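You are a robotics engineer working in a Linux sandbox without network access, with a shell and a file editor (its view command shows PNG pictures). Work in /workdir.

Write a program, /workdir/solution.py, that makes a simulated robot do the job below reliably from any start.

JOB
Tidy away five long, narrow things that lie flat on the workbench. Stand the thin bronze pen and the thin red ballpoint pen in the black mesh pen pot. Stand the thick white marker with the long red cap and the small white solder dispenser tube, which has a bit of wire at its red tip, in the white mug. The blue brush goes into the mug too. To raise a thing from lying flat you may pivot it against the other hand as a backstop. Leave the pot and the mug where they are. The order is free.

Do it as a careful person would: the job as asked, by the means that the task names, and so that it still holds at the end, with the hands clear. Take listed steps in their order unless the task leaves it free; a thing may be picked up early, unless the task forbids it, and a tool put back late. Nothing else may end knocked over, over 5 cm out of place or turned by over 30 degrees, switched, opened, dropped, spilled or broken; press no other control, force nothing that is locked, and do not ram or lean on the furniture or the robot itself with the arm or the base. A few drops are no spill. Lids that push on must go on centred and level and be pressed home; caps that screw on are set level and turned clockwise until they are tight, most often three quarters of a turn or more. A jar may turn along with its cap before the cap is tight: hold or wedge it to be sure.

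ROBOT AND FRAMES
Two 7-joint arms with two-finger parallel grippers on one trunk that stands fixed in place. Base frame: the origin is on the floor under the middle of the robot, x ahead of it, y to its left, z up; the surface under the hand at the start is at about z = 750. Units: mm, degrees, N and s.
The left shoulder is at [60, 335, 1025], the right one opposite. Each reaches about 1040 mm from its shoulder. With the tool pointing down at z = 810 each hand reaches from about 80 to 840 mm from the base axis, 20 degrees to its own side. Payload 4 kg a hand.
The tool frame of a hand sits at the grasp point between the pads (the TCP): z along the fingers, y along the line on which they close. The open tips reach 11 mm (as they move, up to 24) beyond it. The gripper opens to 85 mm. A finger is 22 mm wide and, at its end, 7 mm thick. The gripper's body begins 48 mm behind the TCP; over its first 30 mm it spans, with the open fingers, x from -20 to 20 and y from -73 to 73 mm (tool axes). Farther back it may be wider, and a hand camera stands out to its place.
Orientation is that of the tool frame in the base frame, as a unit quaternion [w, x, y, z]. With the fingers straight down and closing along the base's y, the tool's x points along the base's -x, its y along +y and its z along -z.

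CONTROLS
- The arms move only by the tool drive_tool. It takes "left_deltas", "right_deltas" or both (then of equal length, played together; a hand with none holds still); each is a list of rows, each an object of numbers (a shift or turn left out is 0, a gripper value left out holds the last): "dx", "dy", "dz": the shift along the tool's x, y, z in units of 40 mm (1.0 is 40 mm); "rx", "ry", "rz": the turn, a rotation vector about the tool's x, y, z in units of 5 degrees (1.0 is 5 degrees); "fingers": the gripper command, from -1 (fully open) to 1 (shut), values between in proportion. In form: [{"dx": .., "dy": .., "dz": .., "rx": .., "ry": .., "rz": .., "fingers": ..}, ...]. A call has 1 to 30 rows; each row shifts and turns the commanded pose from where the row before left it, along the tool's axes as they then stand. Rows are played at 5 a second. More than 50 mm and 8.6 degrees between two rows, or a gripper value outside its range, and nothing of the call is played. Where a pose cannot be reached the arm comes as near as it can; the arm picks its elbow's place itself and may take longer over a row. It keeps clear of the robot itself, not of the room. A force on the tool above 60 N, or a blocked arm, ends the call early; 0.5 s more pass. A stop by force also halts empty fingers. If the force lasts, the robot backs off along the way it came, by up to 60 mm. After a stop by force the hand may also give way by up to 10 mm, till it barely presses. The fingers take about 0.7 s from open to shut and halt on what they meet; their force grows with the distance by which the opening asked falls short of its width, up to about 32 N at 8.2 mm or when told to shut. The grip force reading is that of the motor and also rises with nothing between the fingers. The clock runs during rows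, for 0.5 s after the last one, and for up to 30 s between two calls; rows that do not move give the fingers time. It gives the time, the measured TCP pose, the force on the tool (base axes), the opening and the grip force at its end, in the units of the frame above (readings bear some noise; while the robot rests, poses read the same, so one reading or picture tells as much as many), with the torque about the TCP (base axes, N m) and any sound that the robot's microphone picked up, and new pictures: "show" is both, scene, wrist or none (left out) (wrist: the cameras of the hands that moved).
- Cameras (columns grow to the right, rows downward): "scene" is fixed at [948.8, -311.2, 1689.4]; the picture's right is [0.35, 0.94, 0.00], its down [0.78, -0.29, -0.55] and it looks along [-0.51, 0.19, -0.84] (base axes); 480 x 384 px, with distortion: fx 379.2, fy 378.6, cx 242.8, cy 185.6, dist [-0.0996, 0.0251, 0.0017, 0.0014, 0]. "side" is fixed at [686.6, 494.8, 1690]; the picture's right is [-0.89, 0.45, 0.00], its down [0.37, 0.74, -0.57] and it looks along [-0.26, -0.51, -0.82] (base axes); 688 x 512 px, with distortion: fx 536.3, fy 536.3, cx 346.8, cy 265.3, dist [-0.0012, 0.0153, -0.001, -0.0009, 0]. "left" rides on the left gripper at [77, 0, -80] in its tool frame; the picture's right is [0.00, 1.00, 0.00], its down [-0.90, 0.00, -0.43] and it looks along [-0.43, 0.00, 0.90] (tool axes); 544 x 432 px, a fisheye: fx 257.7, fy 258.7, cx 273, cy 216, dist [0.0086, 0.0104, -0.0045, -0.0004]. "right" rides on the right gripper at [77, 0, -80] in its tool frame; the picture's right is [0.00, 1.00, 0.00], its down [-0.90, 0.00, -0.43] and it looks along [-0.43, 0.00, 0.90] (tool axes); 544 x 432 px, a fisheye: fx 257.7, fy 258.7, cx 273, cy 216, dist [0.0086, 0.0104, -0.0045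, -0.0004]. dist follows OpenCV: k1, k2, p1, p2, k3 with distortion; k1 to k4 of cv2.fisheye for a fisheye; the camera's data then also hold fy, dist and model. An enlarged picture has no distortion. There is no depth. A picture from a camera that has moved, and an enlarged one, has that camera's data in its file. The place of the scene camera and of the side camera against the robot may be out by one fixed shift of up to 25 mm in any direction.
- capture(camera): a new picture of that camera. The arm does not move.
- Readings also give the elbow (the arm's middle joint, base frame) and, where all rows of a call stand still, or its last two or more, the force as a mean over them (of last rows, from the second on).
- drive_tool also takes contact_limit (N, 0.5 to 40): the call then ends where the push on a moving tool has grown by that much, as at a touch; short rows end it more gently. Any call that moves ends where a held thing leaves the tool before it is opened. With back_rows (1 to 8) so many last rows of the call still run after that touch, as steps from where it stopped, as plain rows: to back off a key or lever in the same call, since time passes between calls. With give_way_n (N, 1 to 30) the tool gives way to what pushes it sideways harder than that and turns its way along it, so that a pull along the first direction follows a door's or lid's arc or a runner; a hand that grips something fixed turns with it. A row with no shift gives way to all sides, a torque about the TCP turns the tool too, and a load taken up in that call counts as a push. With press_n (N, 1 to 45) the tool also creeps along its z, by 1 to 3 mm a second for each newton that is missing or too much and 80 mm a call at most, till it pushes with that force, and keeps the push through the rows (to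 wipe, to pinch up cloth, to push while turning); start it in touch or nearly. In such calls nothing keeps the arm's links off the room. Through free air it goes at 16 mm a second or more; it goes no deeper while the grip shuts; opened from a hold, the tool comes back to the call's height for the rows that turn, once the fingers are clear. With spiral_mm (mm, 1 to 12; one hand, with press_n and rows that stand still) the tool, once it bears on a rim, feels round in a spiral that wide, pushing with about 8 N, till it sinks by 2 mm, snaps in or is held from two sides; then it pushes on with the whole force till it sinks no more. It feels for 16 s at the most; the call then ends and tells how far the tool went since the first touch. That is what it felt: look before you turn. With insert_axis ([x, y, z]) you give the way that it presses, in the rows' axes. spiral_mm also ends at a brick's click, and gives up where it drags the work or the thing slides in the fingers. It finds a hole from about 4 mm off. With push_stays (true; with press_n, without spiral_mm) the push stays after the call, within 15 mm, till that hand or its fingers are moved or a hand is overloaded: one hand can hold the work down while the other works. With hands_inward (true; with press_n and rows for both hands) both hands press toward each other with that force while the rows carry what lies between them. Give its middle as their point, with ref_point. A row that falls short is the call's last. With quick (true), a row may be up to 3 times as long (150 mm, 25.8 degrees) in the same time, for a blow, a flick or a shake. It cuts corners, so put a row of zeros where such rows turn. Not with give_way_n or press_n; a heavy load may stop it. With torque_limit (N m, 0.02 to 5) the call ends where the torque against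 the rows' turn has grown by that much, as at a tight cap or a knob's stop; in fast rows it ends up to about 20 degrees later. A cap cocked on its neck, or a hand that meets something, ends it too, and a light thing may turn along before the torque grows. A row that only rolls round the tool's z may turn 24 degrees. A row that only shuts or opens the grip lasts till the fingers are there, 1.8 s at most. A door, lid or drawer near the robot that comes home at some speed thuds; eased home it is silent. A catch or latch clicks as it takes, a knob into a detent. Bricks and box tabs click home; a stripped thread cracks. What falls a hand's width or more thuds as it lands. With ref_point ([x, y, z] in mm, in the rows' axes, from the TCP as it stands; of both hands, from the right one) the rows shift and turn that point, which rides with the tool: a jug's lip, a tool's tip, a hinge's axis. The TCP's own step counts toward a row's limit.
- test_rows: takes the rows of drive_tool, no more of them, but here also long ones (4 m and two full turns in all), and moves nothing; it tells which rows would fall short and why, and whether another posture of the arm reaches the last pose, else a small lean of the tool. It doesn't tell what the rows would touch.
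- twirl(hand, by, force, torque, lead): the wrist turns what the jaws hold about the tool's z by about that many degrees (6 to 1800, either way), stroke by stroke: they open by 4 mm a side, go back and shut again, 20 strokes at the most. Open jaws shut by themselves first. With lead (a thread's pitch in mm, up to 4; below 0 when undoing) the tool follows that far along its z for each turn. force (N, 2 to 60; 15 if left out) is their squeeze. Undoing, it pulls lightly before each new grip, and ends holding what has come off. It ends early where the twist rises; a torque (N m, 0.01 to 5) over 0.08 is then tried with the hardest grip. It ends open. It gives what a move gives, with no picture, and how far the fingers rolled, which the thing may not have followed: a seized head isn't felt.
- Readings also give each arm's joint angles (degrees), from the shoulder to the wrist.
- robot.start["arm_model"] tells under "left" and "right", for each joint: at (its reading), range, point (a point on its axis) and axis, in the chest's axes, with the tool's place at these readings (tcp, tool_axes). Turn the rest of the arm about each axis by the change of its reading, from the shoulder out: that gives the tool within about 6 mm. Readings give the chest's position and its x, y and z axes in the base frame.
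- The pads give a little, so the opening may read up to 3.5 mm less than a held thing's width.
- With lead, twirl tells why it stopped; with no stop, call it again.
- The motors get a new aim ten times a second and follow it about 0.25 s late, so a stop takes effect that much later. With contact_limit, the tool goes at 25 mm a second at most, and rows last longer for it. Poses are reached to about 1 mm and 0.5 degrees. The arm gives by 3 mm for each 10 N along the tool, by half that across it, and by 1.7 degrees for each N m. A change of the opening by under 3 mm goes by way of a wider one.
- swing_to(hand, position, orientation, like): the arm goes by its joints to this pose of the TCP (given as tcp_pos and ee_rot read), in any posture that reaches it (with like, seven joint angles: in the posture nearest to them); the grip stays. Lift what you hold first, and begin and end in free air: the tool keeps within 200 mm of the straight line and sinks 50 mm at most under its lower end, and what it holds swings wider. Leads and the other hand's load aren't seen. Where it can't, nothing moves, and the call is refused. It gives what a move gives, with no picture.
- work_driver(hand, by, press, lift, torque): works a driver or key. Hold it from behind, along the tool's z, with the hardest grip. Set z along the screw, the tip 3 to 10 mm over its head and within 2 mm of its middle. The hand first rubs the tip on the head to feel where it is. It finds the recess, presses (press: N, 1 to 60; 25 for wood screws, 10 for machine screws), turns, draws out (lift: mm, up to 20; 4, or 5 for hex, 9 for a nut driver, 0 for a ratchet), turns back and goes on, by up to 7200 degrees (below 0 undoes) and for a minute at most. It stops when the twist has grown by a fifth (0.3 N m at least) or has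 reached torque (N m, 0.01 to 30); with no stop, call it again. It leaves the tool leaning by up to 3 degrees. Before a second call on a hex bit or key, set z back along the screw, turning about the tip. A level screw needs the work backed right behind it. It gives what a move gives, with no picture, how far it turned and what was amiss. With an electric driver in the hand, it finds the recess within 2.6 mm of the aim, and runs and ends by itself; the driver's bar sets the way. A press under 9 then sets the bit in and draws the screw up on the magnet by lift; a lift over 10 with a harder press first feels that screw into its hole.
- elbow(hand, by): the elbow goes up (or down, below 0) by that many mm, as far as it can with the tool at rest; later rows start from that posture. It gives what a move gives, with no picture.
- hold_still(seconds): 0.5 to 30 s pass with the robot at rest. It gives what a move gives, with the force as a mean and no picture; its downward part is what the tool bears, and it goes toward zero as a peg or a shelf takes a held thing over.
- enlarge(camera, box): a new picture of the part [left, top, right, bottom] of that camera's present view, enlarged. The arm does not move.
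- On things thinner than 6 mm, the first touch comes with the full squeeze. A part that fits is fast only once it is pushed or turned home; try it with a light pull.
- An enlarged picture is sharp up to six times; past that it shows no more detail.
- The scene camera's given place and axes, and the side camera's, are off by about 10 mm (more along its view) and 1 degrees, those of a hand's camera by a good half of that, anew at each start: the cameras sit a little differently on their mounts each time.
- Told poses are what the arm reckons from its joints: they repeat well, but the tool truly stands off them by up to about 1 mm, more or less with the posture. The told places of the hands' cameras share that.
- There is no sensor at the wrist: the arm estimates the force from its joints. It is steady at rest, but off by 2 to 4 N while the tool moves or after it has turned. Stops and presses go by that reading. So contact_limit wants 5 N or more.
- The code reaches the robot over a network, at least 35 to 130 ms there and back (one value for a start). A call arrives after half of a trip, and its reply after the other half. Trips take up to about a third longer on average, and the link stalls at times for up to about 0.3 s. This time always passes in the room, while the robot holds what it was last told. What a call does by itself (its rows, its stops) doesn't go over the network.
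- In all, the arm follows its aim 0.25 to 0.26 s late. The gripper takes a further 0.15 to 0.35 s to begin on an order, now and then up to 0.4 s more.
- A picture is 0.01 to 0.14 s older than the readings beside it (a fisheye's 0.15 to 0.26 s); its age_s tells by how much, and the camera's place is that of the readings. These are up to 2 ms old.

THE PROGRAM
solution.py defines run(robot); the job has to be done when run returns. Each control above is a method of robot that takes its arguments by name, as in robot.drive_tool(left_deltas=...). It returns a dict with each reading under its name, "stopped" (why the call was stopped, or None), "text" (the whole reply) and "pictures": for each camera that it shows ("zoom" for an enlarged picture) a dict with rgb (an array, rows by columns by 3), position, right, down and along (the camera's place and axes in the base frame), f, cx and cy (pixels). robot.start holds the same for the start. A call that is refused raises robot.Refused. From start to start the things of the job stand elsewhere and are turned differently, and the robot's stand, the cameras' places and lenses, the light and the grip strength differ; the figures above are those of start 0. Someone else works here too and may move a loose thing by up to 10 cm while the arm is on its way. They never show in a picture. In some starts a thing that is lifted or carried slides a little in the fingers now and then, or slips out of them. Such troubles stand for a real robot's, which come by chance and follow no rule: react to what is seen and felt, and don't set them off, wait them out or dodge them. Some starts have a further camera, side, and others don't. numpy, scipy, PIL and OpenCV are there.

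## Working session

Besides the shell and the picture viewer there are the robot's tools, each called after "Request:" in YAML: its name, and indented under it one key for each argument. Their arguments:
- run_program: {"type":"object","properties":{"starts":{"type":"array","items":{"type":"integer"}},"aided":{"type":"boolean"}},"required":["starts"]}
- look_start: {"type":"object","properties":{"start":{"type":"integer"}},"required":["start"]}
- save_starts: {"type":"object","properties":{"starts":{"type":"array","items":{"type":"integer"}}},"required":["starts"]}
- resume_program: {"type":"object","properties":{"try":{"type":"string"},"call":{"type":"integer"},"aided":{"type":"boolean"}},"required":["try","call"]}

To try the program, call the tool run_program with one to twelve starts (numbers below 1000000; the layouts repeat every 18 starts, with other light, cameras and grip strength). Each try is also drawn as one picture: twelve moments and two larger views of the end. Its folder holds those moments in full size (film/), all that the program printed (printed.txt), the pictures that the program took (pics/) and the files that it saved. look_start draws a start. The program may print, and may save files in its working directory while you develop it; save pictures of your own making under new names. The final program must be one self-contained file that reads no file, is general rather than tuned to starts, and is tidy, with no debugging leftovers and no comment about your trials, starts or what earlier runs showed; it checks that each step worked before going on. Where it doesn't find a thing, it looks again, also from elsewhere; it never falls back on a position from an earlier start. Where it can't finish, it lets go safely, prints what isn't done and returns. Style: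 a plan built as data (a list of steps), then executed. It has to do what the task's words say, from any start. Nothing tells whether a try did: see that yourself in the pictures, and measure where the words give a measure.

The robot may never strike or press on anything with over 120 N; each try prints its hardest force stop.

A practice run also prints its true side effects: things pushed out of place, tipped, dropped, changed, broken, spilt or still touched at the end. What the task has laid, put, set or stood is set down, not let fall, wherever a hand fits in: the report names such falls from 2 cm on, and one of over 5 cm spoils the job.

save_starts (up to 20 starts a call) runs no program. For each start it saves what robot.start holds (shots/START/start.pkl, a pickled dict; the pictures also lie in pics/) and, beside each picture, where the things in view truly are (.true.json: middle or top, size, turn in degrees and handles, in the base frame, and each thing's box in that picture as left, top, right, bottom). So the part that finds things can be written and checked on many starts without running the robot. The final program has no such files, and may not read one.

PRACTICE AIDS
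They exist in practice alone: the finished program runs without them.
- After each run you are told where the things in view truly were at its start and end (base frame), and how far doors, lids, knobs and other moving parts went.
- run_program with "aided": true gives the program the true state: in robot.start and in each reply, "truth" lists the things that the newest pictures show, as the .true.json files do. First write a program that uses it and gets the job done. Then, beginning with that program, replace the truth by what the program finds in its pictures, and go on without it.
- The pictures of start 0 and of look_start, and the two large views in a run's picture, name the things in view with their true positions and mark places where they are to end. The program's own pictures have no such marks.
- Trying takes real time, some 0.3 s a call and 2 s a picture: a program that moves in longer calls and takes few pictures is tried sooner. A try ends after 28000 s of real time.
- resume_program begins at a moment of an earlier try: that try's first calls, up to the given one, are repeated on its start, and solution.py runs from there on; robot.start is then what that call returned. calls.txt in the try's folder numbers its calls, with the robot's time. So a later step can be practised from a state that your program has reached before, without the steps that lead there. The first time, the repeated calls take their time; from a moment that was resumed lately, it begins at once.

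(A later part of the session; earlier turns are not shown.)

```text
truly, at the end (base frame, mm): bronze pen middle [572.0, 35.0, 815.0], turned -2.0 degrees; pen pot middle [576.0, 49.0, 799.0], turned -38.0 degrees; pen middle [585.0, 27.0, 822.0], turned -69.0 degrees; antistatic brush middle [620.0, -98.0, 818.0], turned -98.0 degrees; mug middle [652.0, -77.0, 799.0], turned 16.0 degrees; marker pen middle [641.0, -90.0, 821.0], turned -89.0 degrees; solder wire dispenser middle [631.0, -105.0, 820.0], turned -174.0 degrees; probe needle seven middle [467.0, -491.0, 789.0], slid to -0.0 (shut 0.0, open 12.0); red test lead middle [452.0, -626.0, 759.0]; probe needle six middle [483.0, -495.0, 790.0], slid to -0.0 (shut 0.0, open 12.0); space key middle [315.0, -792.0, 763.0], slid to -0.0 (shut 0.0, open 2.0); probe needle five middle [491.0, -494.0, 789.0], slid to -0.0 (shut 0.0, open 12.0); altgr key middle [259.0, -800.0, 763.0], slid to -0.0 (shut 0.0, open 2.0); menu key middle [240.0, -802.0, 763.0], slid to -0.0 (shut 0.0, open 2.0); alt key middle [374.0, -784.0, 763.0], slid to -0.0 (shut 0.0, open 2.0); n key middle [304.0, -814.0, 765.0], slid to -0.0 (shut 0.0, open 2.0)
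truly, parts that move: needle point one turns from 0 (shut) to -6 (open) degrees: 0.2 at the start, 0.2 to 0.2 on the way, 0.2 at the end; needle post one turns from 0 (shut) to 9 (open) degrees: 0 at the start, 0 to 0 on the way, 0 at the end; needle post two turns from 0 (shut) to 25 (open) degrees: 0 at the start, 0 to 0 on the way, 0 at the end; needle post three turns from 0 (shut) to 25 (open) degrees: 0 at the start, 0 to 0 on the way, 0 at the end; ribbon cable turns from 0 (shut) to 80 (open) degrees: -0 at the start, -0 to -0 on the way, -0 at the end; ribbon cable turns from 0 (shut) to 80 (open) degrees: 0 at the start, 0 to 0 on the way, 0 at the end; needle post seven turns from 0 (shut) to 25 (open) degrees: 0 at the start, 0 to 0 on the way, 0 at the end; needle post six turns from 0 (shut) to 25 (open) degrees: 0 at the start, 0 to 0 on the way, 0 at the end
Trying again: the red pen is not in the fingers
Trying again: the bronze pen is not in the fingers
Done: the marker stands in the mug.
Done: the brush stands in the mug.
Done: the solder tube stands in the mug.
Done: the red pen stands in the pot.
Done: the bronze pen stands in the pot.

start 139: the program ran to its end; ended at 571 s after 322 calls; force stops 0; side effects: none; picture: runs/021_start139/film.png
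truly, at the start (base frame, mm): bronze pen middle [713.0, -430.0, 755.0], turned -43.0 degrees; pen pot middle [534.0, 55.0, 799.0], turned -89.0 degrees; pen middle [391.0, 45.0, 755.0], turned -28.0 degrees; antistatic brush middle [563.0, 433.0, 756.0], turned -8.0 degrees; mug middle [473.0, -149.0, 799.0], turned 86.0 degrees; marker pen middle [383.0, 320.0, 759.0], turned -31.0 degrees; solder wire dispenser middle [498.0, 140.0, 758.0], turned -90.0 degrees; red hook-up wire middle [518.0, -286.0, 784.0]; blue hook-up wire middle [513.0, -284.0, 782.0]; cartridge fuse middle [645.0, 100.0, 753.0], turned -11.0 degrees; black hook-up wire middle [520.0, -287.0, 781.0]; soldering iron cord middle [721.0, 262.0, 757.0]; orange hook-up wire middle [525.0, -288.0, 778.0]; leather desk pad middle [524.0, -138.0, 751.0], turned -179.0 degrees; teal hook-up wire middle [528.0, -289.0, 775.0]; black test probe middle [460.0, -267.0, 756.0], turned -85.0 degrees
truly, at the end (base frame, mm): bronze pen middle [534.0, 56.0, 808.0], turned 53.0 degrees; pen pot middle [534.0, 54.0, 799.0], turned -90.0 degrees; pen middle [515.0, 41.0, 822.0], turned -150.0 degrees; antistatic brush middle [443.0, -175.0, 826.0], turned 55.0 degrees; mug middle [473.0, -149.0, 799.0], turned 86.0 degrees; marker pen middle [473.0, -177.0, 821.0], turned -128.0 degrees; solder wire dispenser middle [455.0, -182.0, 820.0], turned 155.0 degrees; probe needle seven middle [417.0, -491.0, 789.0], slid to -0.0 (shut 0.0, open 12.0); probe needle six middle [433.0, -495.0, 790.0], slid to -0.0 (shut 0.0, open 12.0); red test lead middle [402.0, -626.0, 759.0]; probe needle five middle [441.0, -494.0, 789.0], slid to -0.0 (shut 0.0, open 12.0); probe needle three middle [470.0, -506.0, 790.0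], slid to 0.0 (shut 0.0, open 4.0); needle post seven middle [431.0, -454.0, 787.0], turned to 0.0 degrees (shut 0.0, open 25.0); test lead clip middle [486.0, -515.0, 797.0], turned 176.0 degrees; needle post six middle [445.0, -455.0, 787.0], turned to 0.0 degrees (shut 0.0, open 25.0); probe needle two middle [488.0, -506.0, 790.0], slid to 0.0 (shut 0.0, open 4.0)
truly, parts that move: needle post one turns from 0 (shut) to 9 (open) degrees: 0 at the start, 0 to 0 on the way, 0 at the end; ribbon cable turns from 0 (shut) to 80 (open) degrees: 0.1 at the start, 0.1 to 0.2 on the way, 0.2 at the end; ribbon cable turns from 0 (shut) to 80 (open) degrees: -0.1 at the start, -0.1 to -0.1 on the way, -0.1 at the end; ribbon cable turns from 0 (shut) to 80 (open) degrees: -0.2 at the start, -0.2 to -0.2 on the way, -0.2 at the end; ribbon cable turns from 0 (shut) to 80 (open) degrees: -0 at the start, -0 to -0 on the way, -0 at the end; ribbon cable turns from 0 (shut) to 80 (open) degrees: -0 at the start, -0 to -0 on the way, -0 at the end; ribbon cable turns from 0 (shut) to 80 (open) degrees: 0 at the start, 0 to 0 on the way, 0 at the end; ribbon cable turns from 0 (shut) to 80 (open) degrees: 0 at the start, 0 to 0 on the way, 0 at the end
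Done: the marker stands in the mug.
Done: the brush stands in the mug.
Done: the solder tube stands in the mug.
Done: the red pen stands in the pot.
Done: the bronze pen stands in the pot.

start 140: the program ran to its end; ended at 540 s after 297 calls; force stops 0; side effects: none; picture: runs/021_start140/film.png
truly, at the start (base frame, mm): bronze pen middle [663.0, -430.0, 755.0], turned -43.0 degrees; pen pot middle [526.0, 33.0, 799.0], turned 87.0 degrees; pen middle [366.0, 103.0, 755.0], turned 5.0 degrees; antistatic brush middle [427.0, 376.0, 756.0], turned -116.0 degrees; mug middle [433.0, -99.0, 799.0], turned -137.0 degrees; marker pen middle [320.0, 318.0, 759.0], turned 64.0 degrees; solder wire dispenser middle [448.0, 140.0, 758.0], turned -90.0 degrees; leather desk pad middle [474.0, -138.0, 751.0], turned -179.0 degrees; debug adapter middle [516.0, -213.0, 766.0], turned 180.0 degrees; ribbon cable middle [514.0, -237.0, 766.0], turned to -0.0 degrees (shut 0.0, open 80.0); red hook-up wire middle [468.0, -286.0, 784.0]; blue hook-up wire middle [463.0, -284.0, 782.0]; ribbon cable middle [514.0, -254.0, 768.0], turned to 0.0 degrees (shut 0.0, open 80.0); black hook-up wire middle [470.0, -287.0, 781.0]; orange hook-up wire middle [475.0, -288.0, 778.0]; teal hook-up wire middle [478.0, -289.0, 775.0]
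truly, at the end (base frame, mm): bronze pen middle [525.0, 28.0, 809.0], turned -136.0 degrees; pen pot middle [526.0, 32.0, 799.0], turned 87.0 degrees; pen middle [539.0, 31.0, 814.0], turned 52.0 degrees; antistatic brush middle [467.0, -87.0, 825.0], turned -136.0 degrees; mug middle [433.0, -99.0, 799.0], turned -137.0 degrees; marker pen middle [448.0, -76.0, 821.0], turned 45.0 degrees; solder wire dispenser middle [467.0, -77.0, 819.0], turned -39.0 degrees; probe needle seven middle [367.0, -491.0, 789.0], slid to -0.0 (shut 0.0, open 12.0); probe needle six middle [383.0, -495.0, 790.0], slid to -0.0 (shut 0.0, open 12.0); probe needle five middle [391.0, -494.0, 789.0], slid to -0.0 (shut 0.0, open 12.0); red test lead middle [352.0, -626.0, 759.0]; test lead clip middle [436.0, -515.0, 797.0], turned 176.0 degrees; probe needle three middle [420.0, -506.0, 790.0], slid to 0.0 (shut 0.0, open 4.0); needle post seven middle [381.0, -454.0, 787.0], turned to 0.0 degrees (shut 0.0, open 25.0); needle post six middle [395.0, -455.0, 787.0], turned to 0.0 degrees (shut 0.0, open 25.0); needle post five middle [409.0, -456.0, 787.0], turned to 0.0 degrees (shut 0.0, open 25.0)
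truly, parts that move: ribbon cable turns from 0 (shut) to 80 (open) degrees: -0 at the start, -0 to -0 on the way, 0 at the end; ribbon cable turns from 0 (shut) to 80 (open) degrees: 0 at the start, 0 to 0 on the way, 0 at the end; ribbon cable turns from 0 (shut) to 80 (open) degrees: -0 at the start, -0.2 to -0 on the way, 0 at the end; ribbon cable turns from 0 (shut) to 80 (open) degrees: -0.2 at the start, -0.2 to -0.2 on the way, -0.2 at the end; ribbon cable turns from 0 (shut) to 80 (open) degrees: 0.1 at the start, 0.1 to 0.2 on the way, 0.2 at the end; ribbon cable turns from 0 (shut) to 80 (open) degrees: -0.1 at the start, -0.1 to -0.1 on the way, -0.1 at the end; ribbon cable turns from 0 (shut) to 80 (open) degrees: -0 at the start, -0 to -0 on the way, -0 at the end; ribbon cable turns from 0 (shut) to 80 (open) degrees: 0 at the start, 0 to 0 on the way, 0 at the end
Done: the marker stands in the mug.
Done: the brush stands in the mug.
Done: the solder tube stands in the mug.
Done: the red pen stands in the pot.
Done: the bronze pen stands in the pot.

start 141: the program ran to its end; ended at 727 s after 396 calls; force stops 0; side effects: none; picture: runs/021_start141/film.png
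truly, at the start (base frame, mm): bronze pen middle [763.0, -430.0, 755.0], turned -43.0 degrees; pen pot middle [769.0, -64.0, 799.0], turned 90.0 degrees; pen middle [443.0, 49.0, 755.0], turned -93.0 degrees; antistatic brush middle [425.0, 217.0, 756.0], turned -55.0 degrees; mug middle [478.0, -120.0, 799.0], turned -58.0 degrees; marker pen middle [446.0, 327.0, 759.0], turned -7.0 degrees; solder wire dispenser middle [548.0, 140.0, 758.0], turned -90.0 degrees; blue hook-up wire middle [563.0, -284.0, 782.0]; red hook-up wire middle [568.0, -286.0, 784.0]; red test probe middle [481.0, -280.0, 756.0], turned -87.0 degrees; black hook-up wire middle [570.0, -287.0, 781.0]; black test probe middle [510.0, -267.0, 756.0], turned -85.0 degrees; orange hook-up wire middle [575.0, -288.0, 778.0]; teal hook-up wire middle [578.0, -289.0, 775.0]; circuit board middle [536.0, -366.0, 786.0], turned 177.0 degrees; leather desk pad middle [574.0, -138.0, 751.0], turned -179.0 degrees
truly, at the end (base frame, mm): bronze pen middle [769.0, -70.0, 809.0], turned -44.0 degrees; pen pot middle [769.0, -65.0, 799.0], turned 89.0 degrees; pen middle [757.0, -63.0, 814.0], turned -129.0 degrees; antistatic brush middle [450.0, -115.0, 818.0], turned -116.0 degrees; mug middle [478.0, -120.0, 799.0], turned -58.0 degrees; marker pen middle [467.0, -109.0, 822.0], turned -119.0 degrees; solder wire dispenser middle [457.0, -125.0, 819.0], turned 171.0 degrees; probe needle seven middle [467.0, -491.0, 789.0], slid to -0.0 (shut 0.0, open 12.0); red test lead middle [452.0, -626.0, 759.0]; probe needle six middle [483.0, -495.0, 790.0], slid to -0.0 (shut 0.0, open 12.0); space key middle [315.0, -792.0, 763.0], slid to -0.0 (shut 0.0, open 2.0); probe needle five middle [491.0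, -494.0, 789.0], slid to -0.0 (shut 0.0, open 12.0); altgr key middle [259.0, -800.0, 763.0], slid to -0.0 (shut 0.0, open 2.0); menu key middle [240.0, -802.0, 763.0], slid to -0.0 (shut 0.0, open 2.0); alt key middle [374.0, -784.0, 763.0], slid to -0.0 (shut 0.0, open 2.0); n key middle [304.0, -814.0, 765.0], slid to -0.0 (shut 0.0, open 2.0)
truly, parts that move: needle post one turns from 0 (shut) to 9 (open) degrees: 0 at the start, 0 to 0 on the way, 0 at the end; needle post two turns from 0 (shut) to 25 (open) degrees: 0 at the start, 0 to 0 on the way, 0 at the end; needle post three turns from 0 (shut) to 25 (open) degrees: 0 at the start, 0 to 0 on the way, 0 at the end; probe needle four slides from 0 (shut) to 12 (open) mm: 0 at the start, 0 to 0 on the way, 0 at the end; ribbon cable turns from 0 (shut) to 80 (open) degrees: -0 at the start, -0 to -0 on the way, -0 at the end; ribbon cable turns from 0 (shut) to 80 (open) degrees: 0 at the start, 0 to 0 on the way, 0 at the end; needle post seven turns from 0 (shut) to 25 (open) degrees: 0 at the start, 0 to 0 on the way, 0 at the end; needle post six turns from 0 (shut) to 25 (open) degrees: 0 at the start, 0 to 0 on the way, 0 at the end
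Done: the marker stands in the mug.
Done: the brush stands in the mug.
Not sure: the solder tube was let go in the mug, but could not be seen there.
Done: the red pen stands in the pot.
Done: the bronze pen stands in the pot.

start 142: the program ran to its end; ended at 711 s after 392 calls; force stops 0; side effects: none; picture: runs/021_start142/film.png
truly, at the start (base frame, mm): bronze pen middle [713.0, -430.0, 755.0], turned -43.0 degrees; pen pot middle [563.0, 40.0, 799.0], turned 78.0 degrees; pen middle [375.0, 60.0, 755.0], turned -90.0 degrees; antistatic brush middle [546.0, 321.0, 756.0], turned 156.0 degrees; mug middle [435.0, -132.0, 799.0], turned -54.0 degrees; marker pen middle [351.0, 219.0, 759.0], turned -108.0 degrees; solder wire dispenser middle [498.0, 140.0, 758.0], turned -90.0 degrees; red hook-up wire middle [518.0, -286.0, 784.0]; blue hook-up wire middle [513.0, -284.0, 782.0]; leather desk pad middle [524.0, -138.0, 751.0], turned -179.0 degrees; black hook-up wire middle [520.0, -287.0, 781.0]; orange hook-up wire middle [525.0, -288.0, 778.0]; debug adapter middle [566.0, -213.0, 766.0], turned 180.0 degrees; black test probe middle [460.0, -267.0, 756.0], turned -85.0 degrees; teal hook-up wire middle [528.0, -289.0, 775.0]; ribbon cable middle [564.0, -237.0, 766.0], turned to -0.0 degrees (shut 0.0, open 80.0)
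truly, at the end (base frame, mm): bronze pen middle [565.0, 45.0, 810.0], turned -176.0 degrees; pen pot middle [563.0, 40.0, 799.0], turned 79.0 degrees; pen middle [556.0, 50.0, 815.0], turned 63.0 degrees; antistatic brush middle [418.0, -131.0, 823.0], turned 13.0 degrees; mug middle [435.0, -132.0, 799.0], turned -54.0 degrees; marker pen middle [414.0, -114.0, 820.0], turned -153.0 degrees; solder wire dispenser middle [407.0, -131.0, 820.0], turned 155.0 degrees; probe needle seven middle [417.0, -491.0, 789.0], slid to -0.0 (shut 0.0, open 12.0); probe needle six middle [433.0, -495.0, 790.0], slid to -0.0 (shut 0.0, open 12.0); red test lead middle [402.0, -626.0, 759.0]; probe needle five middle [441.0, -494.0, 789.0], slid to -0.0 (shut 0.0, open 12.0); probe needle three middle [470.0, -506.0, 790.0], slid to 0.0 (shut 0.0, open 4.0); needle post seven middle [431.0, -454.0, 787.0], turned to 0.0 degrees (shut 0.0, open 25.0); test lead clip middle [486.0, -515.0, 797.0], turned 176.0 degrees; needle post six middle [445.0, -455.0, 787.0], turned to 0.0 degrees (shut 0.0, open 25.0); probe needle two middle [488.0, -506.0, 790.0], slid to 0.0 (shut 0.0, open 4.0)
truly, parts that move: ribbon cable turns from 0 (shut) to 80 (open) degrees: -0 at the start, -0 to -0 on the way, 0 at the end; needle post one turns from 0 (shut) to 9 (open) degrees: 0 at the start, 0 to 0 on the way, 0 at the end; ribbon cable turns from 0 (shut) to 80 (open) degrees: 0.1 at the start, 0.1 to 0.2 on the way, 0.2 at the end; ribbon cable turns from 0 (shut) to 80 (open) degrees: -0.1 at the start, -0.1 to -0.1 on the way, -0.1 at the end; ribbon cable turns from 0 (shut) to 80 (open) degrees: -0.2 at the start, -0.2 to -0.2 on the way, -0.2 at the end; ribbon cable turns from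 0 (shut) to 80 (open) degrees: -0 at the start, -0 to -0 on the way, -0 at the end; ribbon cable turns from 0 (shut) to 80 (open) degrees: -0 at the start, -0 to -0 on the way, 0 at the end; ribbon cable turns from 0 (shut) to 80 (open) degrees: 0 at the start, 0 to 0 on the way, 0 at the end
Trying again: the left hand did not get there: stopped in row 8 (left hand): the held thing left the tool; the commanded pose is now the measured one
Done: the marker stands in the mug.
Done: the brush stands in the mug.
Done: the solder tube stands in the mug.
Done: the red pen stands in the pot.
Done: the bronze pen stands in the pot.

start 143: the program ran to its end; ended at 601 s after 332 calls; force stops 0; side effects: none; picture: runs/021_start143/film.png
truly, at the start (base frame, mm): bronze pen middle [713.0, -480.0, 755.0], turned -43.0 degrees; pen pot middle [555.0, 4.0, 799.0], turned 133.0 degrees; pen middle [402.0, 20.0, 755.0], turned -12.0 degrees; antistatic brush middle [570.0, 402.0, 756.0], turned -110.0 degrees; mug middle [445.0, -121.0, 799.0], turned -8.0 degrees; marker pen middle [383.0, 253.0, 759.0], turned -3.0 degrees; solder wire dispenser middle [498.0, 90.0, 758.0], turned -90.0 degrees; leather desk pad middle [524.0, -188.0, 751.0], turned -179.0 degrees; blue hook-up wire middle [513.0, -334.0, 782.0]; red hook-up wire middle [518.0, -336.0, 784.0]; black hook-up wire middle [520.0, -337.0, 781.0]; black test probe middle [460.0, -317.0, 756.0], turned -85.0 degrees; orange hook-up wire middle [525.0, -338.0, 778.0]; debug adapter middle [566.0, -263.0, 766.0], turned 180.0 degrees; red test probe middle [431.0, -330.0, 756.0], turned -87.0 degrees; teal hook-up wire middle [528.0, -339.0, 775.0]
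truly, at the end (base frame, mm): bronze pen middle [550.0, -8.0, 813.0], turned 151.0 degrees; pen pot middle [555.0, 3.0, 799.0], turned 133.0 degrees; pen middle [538.0, -14.0, 822.0], turned -137.0 degrees; antistatic brush middle [406.0, -123.0, 818.0], turned -128.0 degrees; mug middle [445.0, -121.0, 799.0], turned -8.0 degrees; marker pen middle [427.0, -128.0, 821.0], turned -127.0 degrees; solder wire dispenser middle [410.0, -134.0, 819.0], turned 157.0 degrees; probe needle seven middle [417.0, -541.0, 789.0], slid to -0.0 (shut 0.0, open 12.0); probe needle six middle [433.0, -545.0, 790.0], slid to -0.0 (shut 0.0, open 12.0); probe needle five middle [441.0, -544.0, 789.0], slid to -0.0 (shut 0.0, open 12.0); needle post seven middle [431.0, -504.0, 787.0], turned to 0.0 degrees (shut 0.0, open 25.0); needle post six middle [445.0, -505.0, 787.0], turned to 0.0 degrees (shut 0.0, open 25.0); probe needle three middle [470.0, -556.0, 790.0], slid to 0.0 (shut 0.0, open 4.0); test lead clip middle [486.0, -565.0, 797.0], turned 176.0 degrees; red test lead middle [402.0, -676.0, 759.0]; needle post five middle [459.0, -506.0, 787.0], turned to 0.0 degrees (shut 0.0, open 25.0)
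truly, parts that move: ribbon cable turns from 0 (shut) to 80 (open) degrees: 0.1 at the start, 0.1 to 0.2 on the way, 0.2 at the end; ribbon cable turns from 0 (shut) to 80 (open) degrees: -0.1 at the start, -0.1 to -0.1 on the way, -0.1 at the end; ribbon cable turns from 0 (shut) to 80 (open) degrees: -0 at the start, -0 to -0 on the way, -0 at the end; ribbon cable turns from 0 (shut) to 80 (open) degrees: -0.2 at the start, -0.2 to -0.2 on the way, -0.2 at the end; ribbon cable turns from 0 (shut) to 80 (open) degrees: 0 at the start, 0 to 0 on the way, 0 at the end; ribbon cable turns from 0 (shut) to 80 (open) degrees: -0 at the start, -0 to -0 on the way, 0 at the end; ribbon cable turns from 0 (shut) to 80 (open) degrees: 0 at the start, 0 to 0 on the way, 0 at the end; probe needle seven slides from 0 (shut) to 12 (open) mm: -0 at the start, -0 to -0 on the way, -0 at the end
Done: the marker stands in the mug.
Done: the brush stands in the mug.
Done: the solder tube stands in the mug.
Done: the red pen stands in the pot.
Done: the bronze pen stands in the pot.
```

View /workdir/runs/021_start133/film.png

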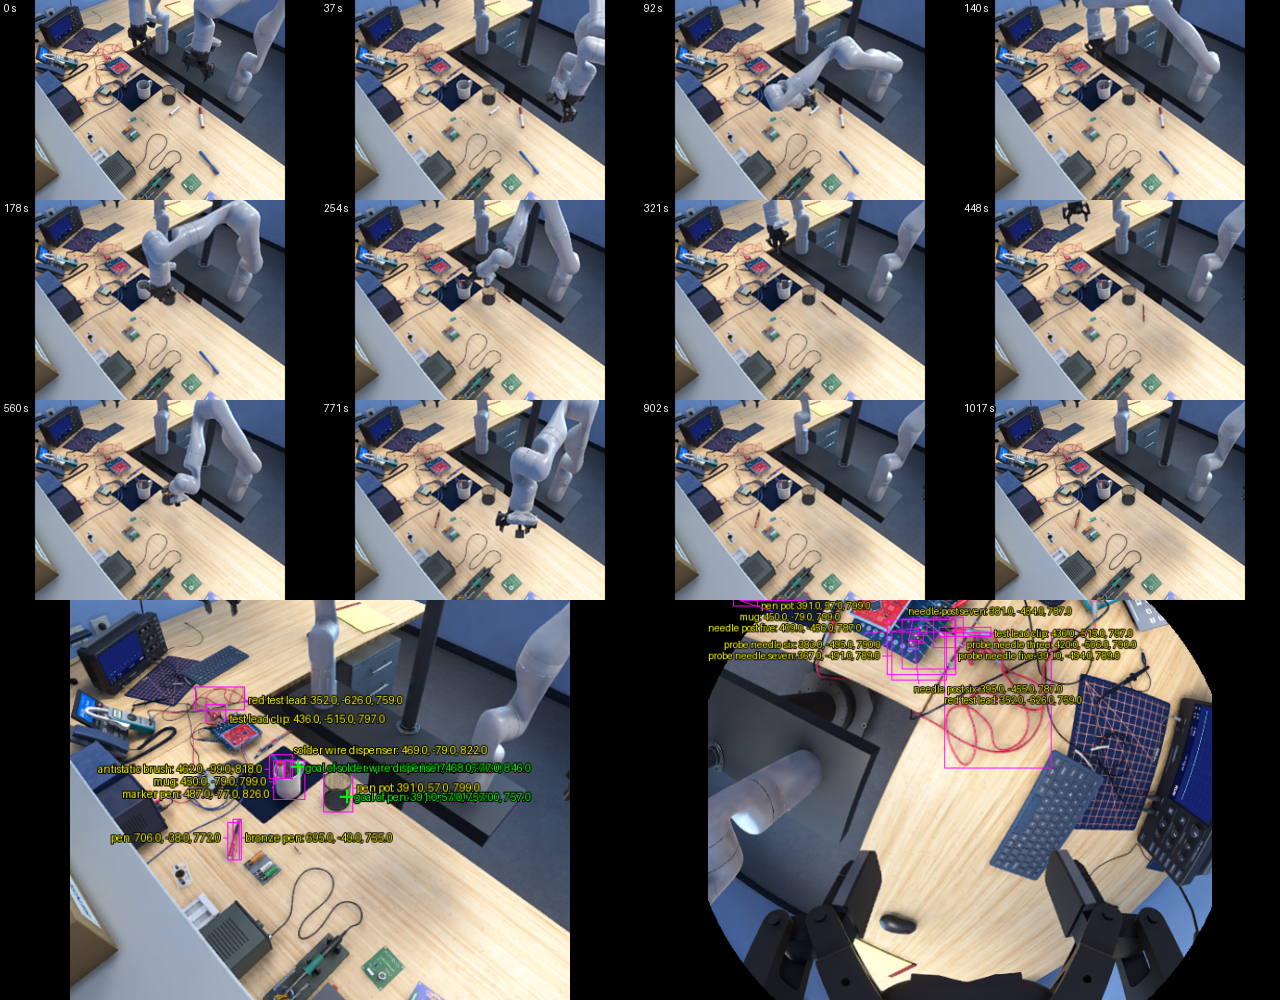

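```bash
cd /workdir && ls runs/021_start133 && cat runs/021_start133/printed.txt && ls runs/021_start133/pics | wc -l && sed -n 1,5p runs/021_start133/calls.txt && wc -l runs/021_start133/calls.txt
```

```text
calls.txt
film
film.png
pics
printed.txt
solution.py
Trying again: the red pen is not where it was
Trying again: the left hand did not get there: stopped in row 9 (left hand): the held thing left the tool; the commanded pose is now the measured one
Trying again: there is no way into the pot for the bronze pen
The step ('stand', 'bronze pen', 'pot') broke off: the bronze pen was not found
The step ('stand', 'bronze pen', 'pot') broke off: the bronze pen was not found
Done: the marker stands in the mug.
Done: the brush stands in the mug.
Done: the solder tube stands in the mug.
Not sure: the red pen was let go in the pot, but could not be seen there.
Not done: the bronze pen is not put away.
282
1 2.9 s swing_to
2 5.6 s swing_to
3 9.5 s swing_to
4 10.6 s hold_still
5 10.7 s capture
544 runs/021_start133/calls.txt
```

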